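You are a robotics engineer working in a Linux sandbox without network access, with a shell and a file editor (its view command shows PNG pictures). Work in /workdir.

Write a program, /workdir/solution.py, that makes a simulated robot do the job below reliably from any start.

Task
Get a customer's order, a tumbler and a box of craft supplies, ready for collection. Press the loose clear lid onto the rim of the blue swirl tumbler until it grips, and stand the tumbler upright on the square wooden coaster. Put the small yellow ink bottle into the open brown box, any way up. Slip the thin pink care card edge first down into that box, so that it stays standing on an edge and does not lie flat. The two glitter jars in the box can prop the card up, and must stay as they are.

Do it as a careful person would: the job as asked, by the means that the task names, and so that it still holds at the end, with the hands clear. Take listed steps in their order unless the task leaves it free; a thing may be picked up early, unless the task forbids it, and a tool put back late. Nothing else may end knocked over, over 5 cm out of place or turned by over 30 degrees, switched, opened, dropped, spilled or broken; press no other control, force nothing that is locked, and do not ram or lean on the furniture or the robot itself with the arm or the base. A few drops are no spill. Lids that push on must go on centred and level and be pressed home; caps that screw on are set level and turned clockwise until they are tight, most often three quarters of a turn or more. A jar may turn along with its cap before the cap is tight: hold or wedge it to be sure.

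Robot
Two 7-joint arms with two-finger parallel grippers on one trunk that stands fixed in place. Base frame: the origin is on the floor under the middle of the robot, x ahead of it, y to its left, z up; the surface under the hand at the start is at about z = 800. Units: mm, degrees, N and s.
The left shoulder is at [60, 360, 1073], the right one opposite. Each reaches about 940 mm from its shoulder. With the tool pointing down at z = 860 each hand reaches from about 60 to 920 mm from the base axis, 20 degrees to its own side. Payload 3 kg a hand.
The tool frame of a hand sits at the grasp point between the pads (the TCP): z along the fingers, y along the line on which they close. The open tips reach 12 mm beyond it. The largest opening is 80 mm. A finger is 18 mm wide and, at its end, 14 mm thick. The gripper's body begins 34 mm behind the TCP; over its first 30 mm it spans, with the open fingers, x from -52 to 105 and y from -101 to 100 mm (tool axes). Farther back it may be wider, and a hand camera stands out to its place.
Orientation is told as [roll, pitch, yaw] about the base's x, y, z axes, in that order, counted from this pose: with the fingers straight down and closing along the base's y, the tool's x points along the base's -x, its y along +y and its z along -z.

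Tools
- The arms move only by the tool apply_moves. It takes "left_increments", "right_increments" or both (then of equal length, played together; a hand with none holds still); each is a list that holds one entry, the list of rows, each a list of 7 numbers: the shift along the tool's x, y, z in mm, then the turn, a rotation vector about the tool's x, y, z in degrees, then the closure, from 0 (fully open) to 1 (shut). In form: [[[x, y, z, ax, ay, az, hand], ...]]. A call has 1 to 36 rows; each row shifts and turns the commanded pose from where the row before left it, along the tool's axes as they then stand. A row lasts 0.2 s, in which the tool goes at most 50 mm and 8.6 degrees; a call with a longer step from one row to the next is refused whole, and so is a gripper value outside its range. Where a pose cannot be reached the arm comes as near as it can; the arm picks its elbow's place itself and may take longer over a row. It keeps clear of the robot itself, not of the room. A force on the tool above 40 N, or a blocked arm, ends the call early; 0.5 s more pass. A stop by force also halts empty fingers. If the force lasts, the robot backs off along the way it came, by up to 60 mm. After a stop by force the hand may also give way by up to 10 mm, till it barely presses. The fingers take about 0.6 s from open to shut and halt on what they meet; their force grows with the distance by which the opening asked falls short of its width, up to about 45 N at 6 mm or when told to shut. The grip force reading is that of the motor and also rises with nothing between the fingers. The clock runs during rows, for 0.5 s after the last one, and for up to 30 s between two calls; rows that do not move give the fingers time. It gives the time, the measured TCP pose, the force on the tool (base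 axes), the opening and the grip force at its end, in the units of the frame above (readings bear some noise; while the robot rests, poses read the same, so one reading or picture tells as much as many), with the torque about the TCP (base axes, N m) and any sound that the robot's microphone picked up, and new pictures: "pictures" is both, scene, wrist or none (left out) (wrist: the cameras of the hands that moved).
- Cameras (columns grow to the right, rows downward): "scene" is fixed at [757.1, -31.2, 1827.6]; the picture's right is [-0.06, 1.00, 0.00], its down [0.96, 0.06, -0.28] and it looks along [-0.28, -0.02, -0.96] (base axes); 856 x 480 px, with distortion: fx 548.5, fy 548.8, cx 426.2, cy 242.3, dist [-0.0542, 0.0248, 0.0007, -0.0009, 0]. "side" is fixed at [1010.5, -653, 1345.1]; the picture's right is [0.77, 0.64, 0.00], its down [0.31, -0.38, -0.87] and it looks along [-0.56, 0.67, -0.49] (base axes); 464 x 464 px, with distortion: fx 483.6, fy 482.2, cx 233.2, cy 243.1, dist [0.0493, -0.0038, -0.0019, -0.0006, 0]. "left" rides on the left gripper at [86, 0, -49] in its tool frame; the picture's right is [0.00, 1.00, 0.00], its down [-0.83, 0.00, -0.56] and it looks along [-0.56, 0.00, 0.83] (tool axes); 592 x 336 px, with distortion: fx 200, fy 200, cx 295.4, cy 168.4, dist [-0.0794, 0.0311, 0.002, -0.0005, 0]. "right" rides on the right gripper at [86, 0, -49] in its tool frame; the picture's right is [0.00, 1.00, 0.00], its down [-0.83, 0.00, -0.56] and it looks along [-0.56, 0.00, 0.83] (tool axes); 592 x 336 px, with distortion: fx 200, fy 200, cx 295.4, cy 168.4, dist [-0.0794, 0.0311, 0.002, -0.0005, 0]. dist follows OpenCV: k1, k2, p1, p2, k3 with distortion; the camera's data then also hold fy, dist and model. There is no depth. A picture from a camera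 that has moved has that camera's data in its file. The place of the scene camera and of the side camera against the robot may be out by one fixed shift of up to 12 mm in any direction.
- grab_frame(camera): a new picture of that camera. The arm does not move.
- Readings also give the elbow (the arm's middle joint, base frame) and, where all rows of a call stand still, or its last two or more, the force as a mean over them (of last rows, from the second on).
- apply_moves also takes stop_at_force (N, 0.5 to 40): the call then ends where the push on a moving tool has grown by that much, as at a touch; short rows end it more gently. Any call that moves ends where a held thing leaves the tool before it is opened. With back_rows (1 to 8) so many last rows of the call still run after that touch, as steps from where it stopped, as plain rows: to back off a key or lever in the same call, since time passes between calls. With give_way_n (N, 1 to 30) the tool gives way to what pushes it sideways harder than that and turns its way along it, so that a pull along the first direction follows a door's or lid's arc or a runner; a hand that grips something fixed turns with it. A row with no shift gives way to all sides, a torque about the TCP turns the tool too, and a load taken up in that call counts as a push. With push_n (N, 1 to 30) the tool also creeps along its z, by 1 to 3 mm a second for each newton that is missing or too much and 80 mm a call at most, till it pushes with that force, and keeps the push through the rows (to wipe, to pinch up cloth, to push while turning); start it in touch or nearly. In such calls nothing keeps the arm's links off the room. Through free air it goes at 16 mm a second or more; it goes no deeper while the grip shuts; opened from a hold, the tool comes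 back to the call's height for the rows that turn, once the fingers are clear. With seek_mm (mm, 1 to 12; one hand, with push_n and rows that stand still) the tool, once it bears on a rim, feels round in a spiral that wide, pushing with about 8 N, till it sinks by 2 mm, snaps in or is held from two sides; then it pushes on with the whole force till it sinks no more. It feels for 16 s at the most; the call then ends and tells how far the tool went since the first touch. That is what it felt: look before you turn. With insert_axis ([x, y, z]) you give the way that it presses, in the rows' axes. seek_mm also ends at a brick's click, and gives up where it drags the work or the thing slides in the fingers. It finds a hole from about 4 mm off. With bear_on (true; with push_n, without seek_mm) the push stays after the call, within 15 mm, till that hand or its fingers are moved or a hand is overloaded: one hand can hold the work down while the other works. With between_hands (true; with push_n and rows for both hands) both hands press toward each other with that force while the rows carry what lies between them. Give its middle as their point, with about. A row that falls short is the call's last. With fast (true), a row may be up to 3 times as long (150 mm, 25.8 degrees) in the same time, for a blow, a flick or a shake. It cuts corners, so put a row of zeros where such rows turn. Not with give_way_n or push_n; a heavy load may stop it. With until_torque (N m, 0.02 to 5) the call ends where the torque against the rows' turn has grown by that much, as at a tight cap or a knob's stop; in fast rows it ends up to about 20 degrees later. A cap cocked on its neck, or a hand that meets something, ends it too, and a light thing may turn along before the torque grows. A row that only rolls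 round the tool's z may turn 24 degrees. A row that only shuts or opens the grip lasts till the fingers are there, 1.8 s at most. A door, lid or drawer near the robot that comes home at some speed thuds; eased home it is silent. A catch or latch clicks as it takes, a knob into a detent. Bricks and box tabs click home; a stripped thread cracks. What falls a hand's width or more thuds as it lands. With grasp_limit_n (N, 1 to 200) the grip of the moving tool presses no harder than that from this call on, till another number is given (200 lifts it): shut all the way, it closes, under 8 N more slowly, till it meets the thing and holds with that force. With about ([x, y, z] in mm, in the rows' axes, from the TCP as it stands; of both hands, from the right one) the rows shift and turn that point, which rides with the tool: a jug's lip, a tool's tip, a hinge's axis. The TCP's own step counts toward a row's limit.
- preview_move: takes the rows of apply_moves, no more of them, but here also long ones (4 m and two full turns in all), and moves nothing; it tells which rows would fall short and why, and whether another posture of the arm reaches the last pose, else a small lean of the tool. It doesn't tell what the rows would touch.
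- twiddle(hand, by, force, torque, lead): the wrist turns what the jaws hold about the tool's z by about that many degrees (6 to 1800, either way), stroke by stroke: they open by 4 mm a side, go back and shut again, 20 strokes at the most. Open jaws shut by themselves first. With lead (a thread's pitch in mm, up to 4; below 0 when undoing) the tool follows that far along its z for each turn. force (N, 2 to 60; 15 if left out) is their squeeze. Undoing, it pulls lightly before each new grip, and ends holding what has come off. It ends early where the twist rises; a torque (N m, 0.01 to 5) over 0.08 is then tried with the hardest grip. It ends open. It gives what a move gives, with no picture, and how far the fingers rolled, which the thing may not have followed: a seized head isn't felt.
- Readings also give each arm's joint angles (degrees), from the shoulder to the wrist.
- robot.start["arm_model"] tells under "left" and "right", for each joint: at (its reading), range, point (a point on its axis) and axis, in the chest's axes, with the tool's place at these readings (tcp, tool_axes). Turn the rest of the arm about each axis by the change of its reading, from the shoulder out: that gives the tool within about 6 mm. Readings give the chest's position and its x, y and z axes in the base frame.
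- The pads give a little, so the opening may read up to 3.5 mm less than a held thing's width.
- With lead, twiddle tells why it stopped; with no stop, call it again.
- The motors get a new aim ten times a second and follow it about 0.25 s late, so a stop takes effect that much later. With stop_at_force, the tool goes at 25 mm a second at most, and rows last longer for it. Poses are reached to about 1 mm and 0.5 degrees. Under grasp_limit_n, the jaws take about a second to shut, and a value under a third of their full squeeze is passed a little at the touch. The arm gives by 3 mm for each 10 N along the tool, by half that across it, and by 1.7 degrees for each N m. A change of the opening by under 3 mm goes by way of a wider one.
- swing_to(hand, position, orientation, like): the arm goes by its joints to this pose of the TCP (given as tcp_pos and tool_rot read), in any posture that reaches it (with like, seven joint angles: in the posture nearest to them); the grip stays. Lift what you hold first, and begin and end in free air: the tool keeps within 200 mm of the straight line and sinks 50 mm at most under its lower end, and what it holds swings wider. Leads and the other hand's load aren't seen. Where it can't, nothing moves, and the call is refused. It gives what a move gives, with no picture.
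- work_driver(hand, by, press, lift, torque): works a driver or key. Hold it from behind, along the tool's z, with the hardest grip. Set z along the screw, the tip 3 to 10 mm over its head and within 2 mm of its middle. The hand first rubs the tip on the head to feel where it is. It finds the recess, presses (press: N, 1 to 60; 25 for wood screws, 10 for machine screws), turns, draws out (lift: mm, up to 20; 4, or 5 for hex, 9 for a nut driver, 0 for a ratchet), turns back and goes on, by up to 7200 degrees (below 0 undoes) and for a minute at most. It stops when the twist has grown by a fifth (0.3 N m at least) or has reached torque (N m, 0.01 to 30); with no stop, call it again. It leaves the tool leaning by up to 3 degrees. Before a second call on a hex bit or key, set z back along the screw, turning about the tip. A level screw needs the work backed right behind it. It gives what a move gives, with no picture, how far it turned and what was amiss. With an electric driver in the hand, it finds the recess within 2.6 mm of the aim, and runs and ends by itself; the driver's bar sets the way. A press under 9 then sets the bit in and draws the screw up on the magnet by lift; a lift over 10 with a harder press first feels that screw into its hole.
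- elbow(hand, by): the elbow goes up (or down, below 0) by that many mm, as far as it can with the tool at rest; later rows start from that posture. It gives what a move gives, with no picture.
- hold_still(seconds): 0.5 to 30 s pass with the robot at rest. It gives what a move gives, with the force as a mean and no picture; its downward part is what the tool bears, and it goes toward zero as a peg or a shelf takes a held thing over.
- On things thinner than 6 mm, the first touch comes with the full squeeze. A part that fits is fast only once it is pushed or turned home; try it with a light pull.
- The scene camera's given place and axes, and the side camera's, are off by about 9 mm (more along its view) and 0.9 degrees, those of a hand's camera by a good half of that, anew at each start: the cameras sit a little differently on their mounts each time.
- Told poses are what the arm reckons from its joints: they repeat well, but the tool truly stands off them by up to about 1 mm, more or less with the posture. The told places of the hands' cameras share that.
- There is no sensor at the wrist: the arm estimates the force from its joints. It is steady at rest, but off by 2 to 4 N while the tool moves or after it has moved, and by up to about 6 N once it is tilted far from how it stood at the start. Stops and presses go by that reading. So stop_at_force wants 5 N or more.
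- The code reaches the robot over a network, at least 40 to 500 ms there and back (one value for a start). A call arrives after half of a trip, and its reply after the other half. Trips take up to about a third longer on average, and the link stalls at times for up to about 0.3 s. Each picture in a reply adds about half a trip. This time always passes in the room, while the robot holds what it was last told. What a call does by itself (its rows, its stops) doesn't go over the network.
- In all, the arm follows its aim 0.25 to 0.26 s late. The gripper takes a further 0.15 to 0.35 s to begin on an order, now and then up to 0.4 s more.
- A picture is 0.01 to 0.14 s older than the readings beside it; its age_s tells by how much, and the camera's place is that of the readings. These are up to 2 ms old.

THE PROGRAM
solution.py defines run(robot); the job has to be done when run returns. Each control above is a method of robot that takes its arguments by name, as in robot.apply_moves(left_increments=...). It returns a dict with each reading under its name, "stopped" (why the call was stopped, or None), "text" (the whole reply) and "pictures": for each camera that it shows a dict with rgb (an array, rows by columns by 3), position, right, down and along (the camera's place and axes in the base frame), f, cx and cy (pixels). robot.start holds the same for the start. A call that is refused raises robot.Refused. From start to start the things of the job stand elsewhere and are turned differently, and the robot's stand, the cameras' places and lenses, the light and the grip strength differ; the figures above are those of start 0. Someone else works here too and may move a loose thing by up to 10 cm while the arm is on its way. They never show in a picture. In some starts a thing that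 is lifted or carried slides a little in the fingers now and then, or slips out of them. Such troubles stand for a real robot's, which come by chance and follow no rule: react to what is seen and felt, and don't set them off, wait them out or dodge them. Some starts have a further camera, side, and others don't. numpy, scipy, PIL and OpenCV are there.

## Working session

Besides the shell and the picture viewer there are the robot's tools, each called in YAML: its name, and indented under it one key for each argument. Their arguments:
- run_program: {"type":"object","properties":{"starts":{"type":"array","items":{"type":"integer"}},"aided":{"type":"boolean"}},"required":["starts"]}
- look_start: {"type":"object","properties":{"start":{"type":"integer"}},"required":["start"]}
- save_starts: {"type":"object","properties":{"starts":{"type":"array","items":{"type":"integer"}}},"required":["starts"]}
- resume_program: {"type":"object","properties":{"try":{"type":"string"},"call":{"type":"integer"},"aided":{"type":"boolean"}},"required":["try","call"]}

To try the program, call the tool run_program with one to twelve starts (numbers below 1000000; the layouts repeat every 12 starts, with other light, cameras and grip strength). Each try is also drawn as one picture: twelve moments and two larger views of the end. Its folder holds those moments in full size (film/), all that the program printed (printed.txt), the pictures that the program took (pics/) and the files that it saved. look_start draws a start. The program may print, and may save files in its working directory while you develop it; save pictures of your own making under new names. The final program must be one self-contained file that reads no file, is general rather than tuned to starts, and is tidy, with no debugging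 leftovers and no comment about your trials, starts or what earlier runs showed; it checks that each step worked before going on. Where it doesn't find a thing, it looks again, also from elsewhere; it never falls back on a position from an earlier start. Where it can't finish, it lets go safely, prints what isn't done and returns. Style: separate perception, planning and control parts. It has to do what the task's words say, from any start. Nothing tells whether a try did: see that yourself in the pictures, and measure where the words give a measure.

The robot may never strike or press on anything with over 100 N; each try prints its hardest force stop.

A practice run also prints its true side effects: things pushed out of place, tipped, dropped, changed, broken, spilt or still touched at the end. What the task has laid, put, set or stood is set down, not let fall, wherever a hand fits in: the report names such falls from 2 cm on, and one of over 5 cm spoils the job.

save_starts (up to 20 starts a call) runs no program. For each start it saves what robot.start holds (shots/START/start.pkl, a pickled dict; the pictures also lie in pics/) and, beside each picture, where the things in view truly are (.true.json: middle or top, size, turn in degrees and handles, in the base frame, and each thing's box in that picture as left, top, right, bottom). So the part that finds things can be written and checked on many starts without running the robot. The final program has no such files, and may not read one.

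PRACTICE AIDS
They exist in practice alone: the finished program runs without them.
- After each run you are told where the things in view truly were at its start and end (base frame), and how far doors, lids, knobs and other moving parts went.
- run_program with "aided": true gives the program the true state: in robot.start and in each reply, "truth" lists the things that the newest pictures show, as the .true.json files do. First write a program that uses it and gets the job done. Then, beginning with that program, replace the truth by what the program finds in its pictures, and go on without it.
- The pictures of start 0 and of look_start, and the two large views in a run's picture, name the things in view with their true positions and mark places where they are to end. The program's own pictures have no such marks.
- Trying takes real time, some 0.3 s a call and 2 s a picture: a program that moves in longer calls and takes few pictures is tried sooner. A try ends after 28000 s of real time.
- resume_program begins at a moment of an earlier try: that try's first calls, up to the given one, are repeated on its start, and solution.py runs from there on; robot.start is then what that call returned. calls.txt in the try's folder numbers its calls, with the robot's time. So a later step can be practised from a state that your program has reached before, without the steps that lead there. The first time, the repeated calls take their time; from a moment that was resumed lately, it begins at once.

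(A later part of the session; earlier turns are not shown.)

resume_program:
  try: "004_start4"
  call: 10
  aided: true

```text
start 4: the program ran to its end; ended at 68 s after 36 calls; force stops 0; side effects: done tumbler/cap is still touched; picture: runs/011_start4/film.png
truly, at the start (base frame, mm): blue swirl tumbler middle [539.0, -324.0, 908.0], turned -177.0 degrees; wooden coaster middle [654.0, -236.0, 806.0], turned -85.0 degrees; yellow ink bottle middle [620.0, 290.0, 843.0], turned 0.0 degrees; packing box middle [700.0, 50.0, 844.0], turned -90.0 degrees; care card middle [560.0, 140.0, 801.0], turned -66.0 degrees; gift carton top [700.0, 50.0, 804.0], turned -90.0 degrees; ink bottle cap middle [620.0, 290.0, 873.0], turned 0.0 degrees; lid middle [700.0, 95.0, 887.0], turned -90.0 degrees; lid middle [700.0, 5.0, 887.0], turned -90.0 degrees; turner switch middle [900.0, 354.0, 941.0], turned to -12.0 degrees (shut -12.0, open 12.0); glitter jar middle [700.0, 95.0, 847.0], turned -90.0 degrees; ink bottle cap middle [765.0, -246.0, 873.0], turned -86.0 degrees; ink bottle cap middle [761.0, -301.0, 873.0], turned -71.0 degrees; ink bottle cap middle [760.0, -358.0, 873.0], turned -70.0 degrees; drive socket middle [900.0, 303.0, 896.0], turned to 0.0 degrees (shut 0.0, open 360.0)
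truly, at the end (base frame, mm): blue swirl tumbler middle [539.0, -324.0, 908.0], turned -177.0 degrees; wooden coaster middle [654.0, -236.0, 806.0], turned -85.0 degrees; yellow ink bottle middle [620.0, 290.0, 843.0], turned 0.0 degrees; packing box middle [700.0, 50.0, 844.0], turned -90.0 degrees; care card middle [560.0, 140.0, 801.0], turned -66.0 degrees; gift carton top [700.0, 50.0, 804.0], turned -90.0 degrees; tumbler lid middle [545.0, -325.0, 1030.0], turned -90.0 degrees; ink bottle cap middle [761.0, -301.0, 873.0], turned -71.0 degrees; ink bottle cap middle [760.0, -358.0, 873.0], turned -70.0 degrees; ink bottle cap middle [765.0, -246.0, 873.0], turned -86.0 degrees; ink bottle cap middle [763.0, -419.0, 873.0], turned -90.0 degrees; teal ink bottle middle [761.0, -301.0, 843.0], turned -71.0 degrees; blue ink bottle middle [760.0, -358.0, 843.0], turned -70.0 degrees; ink bottle cap middle [762.0, -476.0, 873.0], turned -106.0 degrees; white ink bottle middle [765.0, -246.0, 843.0], turned -86.0 degrees; purple ink bottle middle [763.0, -419.0, 843.0], turned -90.0 degrees
truly, parts that move: turner switch turns from -12 (shut) to 12 (open) degrees: -12 at the start, -12 to -12 on the way, -12 at the end; drive socket turns from 0 (shut) to 360 (open) degrees: 0 at the start, 0 to 0 on the way, 0 at the end
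2, 0.0] F [-1.7  0.   3.4] w 74.5 13.3 q [  4  -9   1 134   0  55   5]
     > stopped in row 9 (right hand): the force on the tool changed by as much as was asked; the commanded pose now lies on the row's line, as far along as the tool got
   TRUE tumbler lid ([539.0, -321.0, 1024.0], -90.0, 0, [1017.0, 1032.0])
   TRUE blue swirl tumbler ([539.0, -324.0, 908.0], -177.0, 0, [800.0, 1017.0])
right t 56.0 [ 538.8 -320.6 1042.8] err [ 0.  -0.1 -0.2] [0.4, 0.3, 0.0] F [-1.4  0.5  1. ] w 74.5 13.4 q [  4  -9   1 134   1  56   4]
   TRUE tumbler lid ([539.0, -320.0, 1030.0], -90.0, 1, [1022.0, 1038.0])
== -3 0
right t 56.9 [ 535.7 -323.5 1043. ] err [-0.3  0.5  0. ] [0.3, 0.2, 0.0] F [-0.1  0.4  1.6] w 74.5 13.5 q [  4 -10   0 134   0  56   4]
right t 57.8 [ 535.7 -323.4 1042.9] err [-0.5  1.  -0.1] [0.3, 0.2, 0.0] F [-0.2  0.3  1.8] w 74.5 12.8 q [  4 -10   0 134   0  56   4]
right t 61.0 [ 536.2 -323.6 1034.5] err [0. 0. 0.] [0.4, 0.3, 0.0] F [ 0.1 -0.9  2.5] w 74.5 13.2 q [  4  -9   0 135   1  55   4]
     > stopped in row 12 (right hand): the force on the tool changed by as much as was asked; the commanded pose now lies on the row's line, as far along as the tool got
   TRUE tumbler lid ([536.0, -323.0, 1022.0], -90.0, 8, [1009.0, 1035.0])
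   TRUE blue swirl tumbler ([538.0, -324.0, 909.0], -177.0, 1, [800.0, 1017.0])
right t 62.3 [ 536.  -323.6 1042.6] err [-0.2  0.  -0.4] [-0.2, -0.2, 0.0] F [-1.2  0.2  0.3] w 74.5 12.7 q [  4 -10   1 135   0  55   4]
   TRUE tumbler lid ([536.0, -324.0, 1030.0], -90.0, 7, [1018.0, 1042.0])
== 6 0
right t 63.3 [ 545.1 -324.3 1042.8] err [ 0.1 -0.3 -0.2] [-0.2, -0.2, 0.0] F [-1.6 -0.5  0.1] w 74.5 13.7 q [  4  -9   0 133   0  56   4]
right t 64.2 [ 545.  -324.2 1042.8] err [ 0.1 -0.4 -0.3] [-0.2, -0.2, 0.0] F [-1.8 -0.3  0.2] w 74.5 13.1 q [  4  -9   0 133   0  56   4]
right t 66.6 [ 544.8 -324.1 1036.6] err [0. 0. 0.] [-0.2, -0.2, 0.0] F [-1.7 -0.4  1.3] w 74.5 12.7 q [  4  -8   0 134   0  55   4]
     > stopped in row 9 (right hand): the force on the tool changed by as much as was asked; the commanded pose now lies on the row's line, as far along as the tool got
   TRUE tumbler lid ([545.0, -325.0, 1024.0], -90.0, 0, [1017.0, 1032.0])
   TRUE blue swirl tumbler ([539.0, -324.0, 908.0], -177.0, 0, [800.0, 1017.0])
right t 67.7 [ 544.8 -324.3 1042.7] err [ 0.  -0.2 -0.3] [-0.2, -0.2, 0.0] F [-1.5 -0.2 -0.5] w 74.5 13.1 q [  4  -9   0 133   0  56   4]
   TRUE tumbler lid ([545.0, -325.0, 1030.0], -90.0, 0, [1023.0, 1038.0])
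```

```bash
cd /workdir; R=$(ls -d runs/*| tail -1); echo $R; cat $R/printed.txt | grep -v "> stopped" | cut -c1-110 | head -80
```

```text
runs/011_start4
== 1 0
right t 17.1 [ 540.4 -324.2 1042.5] err [ 0.4 -0.2 -0.5] [0.0, 0.1, 0.0] F [-1.5  0.   1.1] w 74.5 13.1 q [  4
right t 18.0 [ 540.2 -324.2 1042.8] err [ 0.5 -0.3 -0.5] [0.0, 0.0, 0.0] F [-2.1 -0.1  1. ] w 74.5 13.0 q [  4
right t 21.1 [ 540.1 -323.8 1034.7] err [0. 0. 0.] [0.0, 0.0, 0.0] F [-1.6 -0.4  1. ] w 74.5 13.2 q [  4  -9  
   TRUE tumbler lid ([541.0, -324.0, 1022.0], -90.0, 8, [1009.0, 1035.0])
   TRUE blue swirl tumbler ([540.0, -324.0, 909.0], -177.0, 0, [800.0, 1017.0])
right t 22.4 [ 540.2 -323.8 1042.7] err [ 0.1  0.  -0.3] [0.0, 0.0, 0.0] F [-2.  -0.8 -1.3] w 74.5 12.7 q [  4
   TRUE tumbler lid ([541.0, -324.0, 1030.0], -90.0, 8, [1017.0, 1043.0])
== 2 0
right t 23.3 [ 541.1 -323.9 1042.6] err [ 0.1  0.1 -0.4] [0.0, 0.1, 0.0] F [-1.9 -1.  -0.6] w 74.5 12.8 q [  4
right t 24.1 [ 541.1 -324.  1043.9] err [0.2 0.1 0.6] [0.0, 0.0, 0.0] F [-1.4 -1.  -0.3] w 74.5 13.1 q [  4  -
right t 27.1 [ 540.3 -323.8 1035.2] err [0. 0. 0.] [0.0, 0.0, 0.0] F [-0.6 -0.8  0.2] w 74.5 13.1 q [  4  -9  
   TRUE tumbler lid ([542.0, -324.0, 1022.0], -90.0, 9, [1009.0, 1036.0])
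   TRUE blue swirl tumbler ([539.0, -324.0, 908.0], -177.0, 0, [800.0, 1017.0])
right t 28.2 [ 541.2 -323.9 1043. ] err [ 0.9 -0.1  0. ] [0.0, 0.0, 0.0] F [-0.6 -1.  -0.9] w 74.5 13.4 q [  4
   TRUE tumbler lid ([542.0, -324.0, 1030.0], -90.0, 9, [1017.0, 1043.0])
== 3 0
right t 29.1 [ 542.7 -324.1 1042.5] err [ 0.7 -0.1 -0.5] [0.0, 0.1, 0.0] F [-1.  -0.7 -0.7] w 74.5 12.9 q [  4
right t 30.1 [ 542.  -324.1 1042.9] err [ 0.5 -0.2 -0.4] [0.0, 0.0, 0.0] F [-1.6 -1.1 -1. ] w 74.5 12.4 q [  4
right t 33.0 [ 542.2 -324.  1035.9] err [0. 0. 0.] [0.0, 0.0, 0.0] F [-0.9 -0.4  1.2] w 74.5 13.1 q [  4  -8  
   TRUE tumbler lid ([543.0, -324.0, 1023.0], -90.0, 9, [1010.0, 1036.0])
   TRUE blue swirl tumbler ([539.0, -324.0, 908.0], -177.0, 0, [800.0, 1017.0])
right t 34.1 [ 542.  -324.1 1042.2] err [-0.2 -0.1 -0.8] [0.0, 0.0, 0.0] F [-0.7  0.3  0. ] w 74.5 13.3 q [  4
   TRUE tumbler lid ([544.0, -324.0, 1029.0], -90.0, 9, [1016.0, 1043.0])
== 4 0
right t 35.0 [ 543.3 -324.2 1043. ] err [ 0.3 -0.2  0. ] [0.0, 0.1, 0.0] F [-0.4  0.4 -0.5] w 74.5 13.0 q [  4
right t 35.9 [ 542.9 -324.1 1042.6] err [ 0.1 -0.2 -0.4] [0.0, 0.0, 0.0] F [-0.2  0.3 -0.3] w 74.5 13.1 q [  4
right t 38.6 [ 542.9 -324.1 1036.1] err [0. 0. 0.] [0.0, 0.1, 0.0] F [-1.   0.1  1.3] w 74.5 12.8 q [  4  -8  
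   TRUE tumbler lid ([544.0, -324.0, 1023.0], -90.0, 9, [1010.0, 1037.0])
   TRUE blue swirl tumbler ([539.0, -324.0, 908.0], -177.0, 0, [800.0, 1017.0])
right t 39.7 [ 543.1 -323.9 1042.5] err [ 0.2  0.2 -0.5] [0.0, 0.0, 0.0] F [-0.4  0.2 -0.1] w 74.5 13.4 q [  4
   TRUE tumbler lid ([544.0, -324.0, 1030.0], -90.0, 9, [1016.0, 1043.0])
== 0 2
right t 40.6 [ 538.5 -322.4 1043.1] err [-0.5 -0.4  0.1] [0.0, 0.0, 0.0] F [0.  0.1 0. ] w 74.5 13.2 q [  4 -1
right t 41.5 [ 538.7 -321.4 1043.2] err [-0.6  0.3  0.3] [0.0, 0.0, 0.0] F [-0.3  0.3  0. ] w 74.5 12.9 q [  4
right t 44.0 [ 539.1 -321.1 1037.1] err [0. 0. 0.] [0.0, 0.1, 0.0] F [-0.9  0.7  1.6] w 74.5 13.1 q [  4  -9  
   TRUE tumbler lid ([540.0, -321.0, 1024.0], -90.0, 1, [1016.0, 1032.0])
   TRUE blue swirl tumbler ([539.0, -324.0, 908.0], -177.0, 0, [800.0, 1017.0])
right t 45.1 [ 539.5 -321.1 1043. ] err [0.4 0.  0. ] [0.0, 0.0, 0.0] F [-0.8 -0.5  0.3] w 74.5 13.6 q [  4 -1
   TRUE tumbler lid ([540.0, -321.0, 1030.0], -90.0, 1, [1022.0, 1038.0])
== 0 3
right t 46.0 [ 539.4 -321.1 1042.7] err [ 0.4 -0.1 -0.3] [0.0, 0.0, 0.0] F [-0.8 -0.1  0.5] w 74.5 13.7 q [  4
right t 47.0 [ 539.4 -321.1 1042.8] err [ 0.7 -0.2 -0.4] [0.0, 0.0, 0.0] F [-0.7  0.   0.6] w 74.5 13.2 q [  4
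right t 49.4 [ 539.  -321.1 1036.7] err [0. 0. 0.] [0.3, -0.2, 0.0] F [-1.2  0.3  2.9] w 74.5 13.1 q [  4  -9 
   TRUE tumbler lid ([539.0, -321.0, 1024.0], -90.0, 0, [1016.0, 1032.0])
   TRUE blue swirl tumbler ([539.0, -324.0, 908.0], -177.0, 0, [800.0, 1017.0])
right t 50.5 [ 538.9 -321.6 1043.1] err [-0.1 -0.5  0.1] [-0.3, -0.2, 0.1] F [-0.7 -0.2  1.9] w 74.5 12.8 q [ 
   TRUE tumbler lid ([539.0, -322.0, 1030.0], -90.0, 0, [1023.0, 1038.0])
== 0 4
right t 51.4 [ 538.8 -320.5 1042.8] err [-0.2 -0.5 -0.2] [-0.3, -0.2, 0.0] F [-1.3 -0.4  1.9] w 74.5 12.9 q [ 
right t 52.3 [ 538.8 -320.5 1042.8] err [-0.3 -0.9 -0.3] [-0.2, -0.2, 0.0] F [-1.3 -0.4  1.9] w 74.5 13.4 q [ 
right t 54.9 [ 538.8 -320.5 1037. ] err [0. 0. 0.] [-0.2, -0.2, 0.0] F [-1.7  0.   3.4] w 74.5 13.3 q [  4  -9
   TRUE tumbler lid ([539.0, -321.0, 1024.0], -90.0, 0, [1017.0, 1032.0])
   TRUE blue swirl tumbler ([539.0, -324.0, 908.0], -177.0, 0, [800.0, 1017.0])
right t 56.0 [ 538.8 -320.6 1042.8] err [ 0.  -0.1 -0.2] [0.4, 0.3, 0.0] F [-1.4  0.5  1. ] w 74.5 13.4 q [  4
   TRUE tumbler lid ([539.0, -320.0, 1030.0], -90.0, 1, [1022.0, 1038.0])
== -3 0
right t 56.9 [ 535.7 -323.5 1043. ] err [-0.3  0.5  0. ] [0.3, 0.2, 0.0] F [-0.1  0.4  1.6] w 74.5 13.5 q [  4
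right t 57.8 [ 535.7 -323.4 1042.9] err [-0.5  1.  -0.1] [0.3, 0.2, 0.0] F [-0.2  0.3  1.8] w 74.5 12.8 q [  4
right t 61.0 [ 536.2 -323.6 1034.5] err [0. 0. 0.] [0.4, 0.3, 0.0] F [ 0.1 -0.9  2.5] w 74.5 13.2 q [  4  -9  
   TRUE tumbler lid ([536.0, -323.0, 1022.0], -90.0, 8, [1009.0, 1035.0])
   TRUE blue swirl tumbler ([538.0, -324.0, 909.0], -177.0, 1, [800.0, 1017.0])
right t 62.3 [ 536.  -323.6 1042.6] err [-0.2  0.  -0.4] [-0.2, -0.2, 0.0] F [-1.2  0.2  0.3] w 74.5 12.7 q [ 
   TRUE tumbler lid ([536.0, -324.0, 1030.0], -90.0, 7, [1018.0, 1042.0])
== 6 0
right t 63.3 [ 545.1 -324.3 1042.8] err [ 0.1 -0.3 -0.2] [-0.2, -0.2, 0.0] F [-1.6 -0.5  0.1] w 74.5 13.7 q [ 
right t 64.2 [ 545.  -324.2 1042.8] err [ 0.1 -0.4 -0.3] [-0.2, -0.2, 0.0] F [-1.8 -0.3  0.2] w 74.5 13.1 q [ 
right t 66.6 [ 544.8 -324.1 1036.6] err [0. 0. 0.] [-0.2, -0.2, 0.0] F [-1.7 -0.4  1.3] w 74.5 12.7 q [  4  -8
   TRUE tumbler lid ([545.0, -325.0, 1024.0], -90.0, 0, [1017.0, 1032.0])
   TRUE blue swirl tumbler ([539.0, -324.0, 908.0], -177.0, 0, [800.0, 1017.0])
right t 67.7 [ 544.8 -324.3 1042.7] err [ 0.  -0.2 -0.3] [-0.2, -0.2, 0.0] F [-1.5 -0.2 -0.5] w 74.5 13.1 q [ 
   TRUE tumbler lid ([545.0, -325.0, 1030.0], -90.0, 0, [1023.0, 1038.0])
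```

```bash
cd /workdir; ls; ls dev runs shots; cat dev/lib0.py; cat dev/kin.py; cat dev/list.py; cat dev/mont.py
```

```text
dev
pics
runs
shots
solution.py
start0
dev:
kin.py
lib0.py
list.py
m.png
m2.png
m3.png
mont.py
scenes0.png
scenes1.png
t1.py
t2.py

runs:
002_start0
003_start4
004_start4
005_start4
006_start4
007_start4
008_start4
009_start4
010_start4
011_start4

shots:
0
1
10
11
12
13
14
15
16
17
18
19
2
3
4
5
6
7
8
9
import numpy as np, pickle, time
from scipy.spatial.transform import Rotation as Rot
np.set_printoptions(precision=1,suppress=True,linewidth=200)
R0=np.diag([-1.,1,-1])
def rpy(r,p,y): return Rot.from_euler('xyz',[r,p,y],degrees=True).as_matrix()@R0
def torpy(R): return Rot.from_matrix(R@R0).as_euler('xyz',degrees=True)
class Arm:
    def __init__(s,robot,side):
        s.robot=robot; s.side=side; s.grip=0.; s.take(robot.start); s.cp,s.cR=s.p,s.R
        s.grip=1-robot.start[side+'_width']/80 if robot.start[side+'_grip_force']<3 else 1
        s.grip=min(1,max(0,s.grip))
    def take(s,r):
        s.r=r; s.p=np.array(r[s.side+'_tcp_pos']); s.R=rpy(*r[s.side+'_tool_rot']); s.w=r[s.side+'_width']; s.f=np.array(r[s.side+'_force']); s.q=r[s.side+'_joint angles']
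    def rows(s,p,R,step=40,ang=7):
        p=np.array(p,float); w=Rot.from_matrix(s.cR.T@R).as_rotvec()
        n=int(max(1,np.ceil(np.linalg.norm(p-s.cp)/step),np.ceil(np.degrees(np.linalg.norm(w))/ang)))
        out=[];Rc=s.cR
        for i in range(n):
            out.append([*map(float,Rc.T@(p-s.cp)/n),*map(float,np.degrees(w)/n),float(s.grip)]); Rc=Rc@Rot.from_rotvec(w/n).as_matrix()
        return out
    def call(s,rows,**kw):
        r=s.robot.apply_moves(**{s.side+'_increments':[rows]},**kw); s.take(r)
        for w in rows:
            s.cp=s.cp+s.cR@w[:3]; s.cR=s.cR@Rot.from_rotvec(w[3:6],degrees=True).as_matrix()
        if r['stopped'] or 'push_n' in kw or 'out of reach' in r['text']: s.cp,s.cR=s.p,s.R
        s.show(); return r
    def show(s):
        r=s.r; print(s.side,'t',r['time_s'],s.p,'err',s.p-s.cp,r[s.side+'_tool_rot'],'F',s.f,'w',s.w,r[s.side+'_grip_force'],'q',np.round(s.q).astype(int))
        for l in r['text'].split('\n'):
            if not l.startswith(('left_','right_','chest','time_s','left joints','right joints')): print('     >',l)
    def move(s,p,R=None,step=40,ang=7,**kw):
        rows=s.rows(p,s.cR if R is None else R,step,ang)
        while len(rows)>36:
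            s.call(rows[:36]); rows=rows[36:]
        return s.call(rows,**kw)
    def setw(s,w,**kw):
        s.grip=1-w/80
        return s.call([[0,0,0,0,0,0,s.grip]],**kw)
    def still(s,n=3,**kw): return s.call([[0,0,0,0,0,0,s.grip]]*n,**kw)
    def swing(s,p,R,like=None):
        kw={} if like is None else {'like':list(map(float,like))}
        r=s.robot.swing_to(hand=s.side,position=list(map(float,p)),orientation=list(map(float,torpy(R))),**kw); s.take(r); s.cp,s.cR=np.array(p,float),R; s.show(); return r
def truth(r,name):
    for t in r.get('truth',[]):
        if t['name']==name: return t
def tr(r,name):
    t=truth(r,name)
    print('   TRUE',name,t and (t['centre'],t['yaw'],t['tilt'],t['foot_top_z']))
    return t
def level(head):
    z=np.array([np.cos(np.radians(head)),np.sin(np.radians(head)),0]); y=np.array([0,0,1.]); return np.c_[np.cross(y,z),y,z]
import numpy as np, pickle
from scipy.spatial.transform import Rotation as Rot
R0=np.diag([-1.,1,-1])
def rpy(r,p,y): return Rot.from_euler('xyz',[r,p,y],degrees=True).as_matrix()@R0
def skew(a): return np.array([[0,-a[2],a[1]],[a[2],0,-a[0]],[-a[1],a[0],0]])
def rotvec(R):
    return Rot.from_matrix(R).as_rotvec()
class Kin:
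    def __init__(s,start,side):
        m=start['arm_model'][side]; o=np.array(start['chest position'])
        s.at=np.array(m['at']); s.lo,s.hi=np.array(m['range']).T
        s.pt=np.array(m['point'])+o; s.ax=np.array(m['axis']); s.ax/=np.linalg.norm(s.ax,axis=1)[:,None]
        s.tcp=np.array(m['tcp'])+o; s.R=np.array(m['tool_axes']).T
        s.K=[skew(a) for a in s.ax]; s.K2=[k@k for k in s.K]
    def fk(s,q):
        R=np.eye(3); t=np.zeros(3); P=[];A=[]
        for i,a in enumerate(np.radians(q-s.at)):
            P.append(R@s.pt[i]+t); A.append(R@s.ax[i])
            Ri=np.eye(3)+np.sin(a)*s.K[i]+(1-np.cos(a))*s.K2[i]
            t=t+R@(s.pt[i]-Ri@s.pt[i]); R=R@Ri
        return R@s.tcp+t,R@s.R,np.array(P),np.array(A)
    def ik(s,p,R,q,n=60,margin=3):
        q=np.array(q,float)
        for i in range(n):
            pc,Rc,P,A=s.fk(q)
            e=np.r_[(p-pc)/300,rotvec(R@Rc.T)]
            if np.linalg.norm(e)<1e-3: return q,True
            J=np.vstack([np.cross(A,pc-P).T/300,A.T])
            for k in range(3):
                dq=np.degrees(J.T@np.linalg.solve(J@J.T+1e-3*np.eye(6),e))
                bad=((q<=s.lo+margin)&(dq<0))|((q>=s.hi-margin)&(dq>0))
                if not bad.any(): break
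                J[:,bad]=0
            dq*=min(1,20/np.abs(dq).max()) if np.abs(dq).max()>0 else 1
            q=np.clip(q+dq,s.lo+margin,s.hi-margin)
        return q,False
import pickle, json, glob, sys
import numpy as np
for s in range(20):
    d=pickle.load(open(f'shots/{s}/start.pkl','rb'))
    th={}
    for f in glob.glob(f'shots/{s}/pics/*.true.json'):
        for t in json.load(open(f))['things']:
            th[(t['name'],tuple(t.get('centre',t.get('top'))))]=t
    print('---',s, d['left_tcp_pos'],d['left_tool_rot'],d['right_tcp_pos'],d['right_tool_rot'],list(d['pictures']), d['pictures']['scene']['position'], d['chest position'], d['pictures']['scene']['rgb'].shape,d['pictures']['left']['rgb'].shape, d['pictures']['left']['f'])
    for k in sorted(th):
        t=th[k]
        if t['name'] in('turner switch','drive socket','lid','ink bottle cap'): continue
        print('   ',t['name'],t.get('centre',t.get('top')),t.get('size'),t.get('yaw'),t.get('tilt'))
import sys, cv2, numpy as np, os
out=sys.argv[1]; cols=int(sys.argv[2]); W=int(sys.argv[3]); fs=sys.argv[4:]
ims=[]
for f in fs:
    im=cv2.imread(f); h=int(im.shape[0]*W/im.shape[1]); im=cv2.resize(im,(W,h),interpolation=cv2.INTER_CUBIC if W>im.shape[1] else cv2.INTER_AREA)
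    lab=f.replace('runs/','').replace('/pics','').replace('.png','')
    cv2.putText(im,lab,(5,16),0,.5,(0,255,255),1); ims.append(im)
H=max(i.shape[0] for i in ims)
ims=[np.vstack([i,np.zeros((H-i.shape[0],W,3),np.uint8)]) for i in ims]
while len(ims)%cols: ims.append(np.zeros_like(ims[0]))
cv2.imwrite(out,np.vstack([np.hstack(ims[i:i+cols]) for i in range(0,len(ims),cols)]))
```

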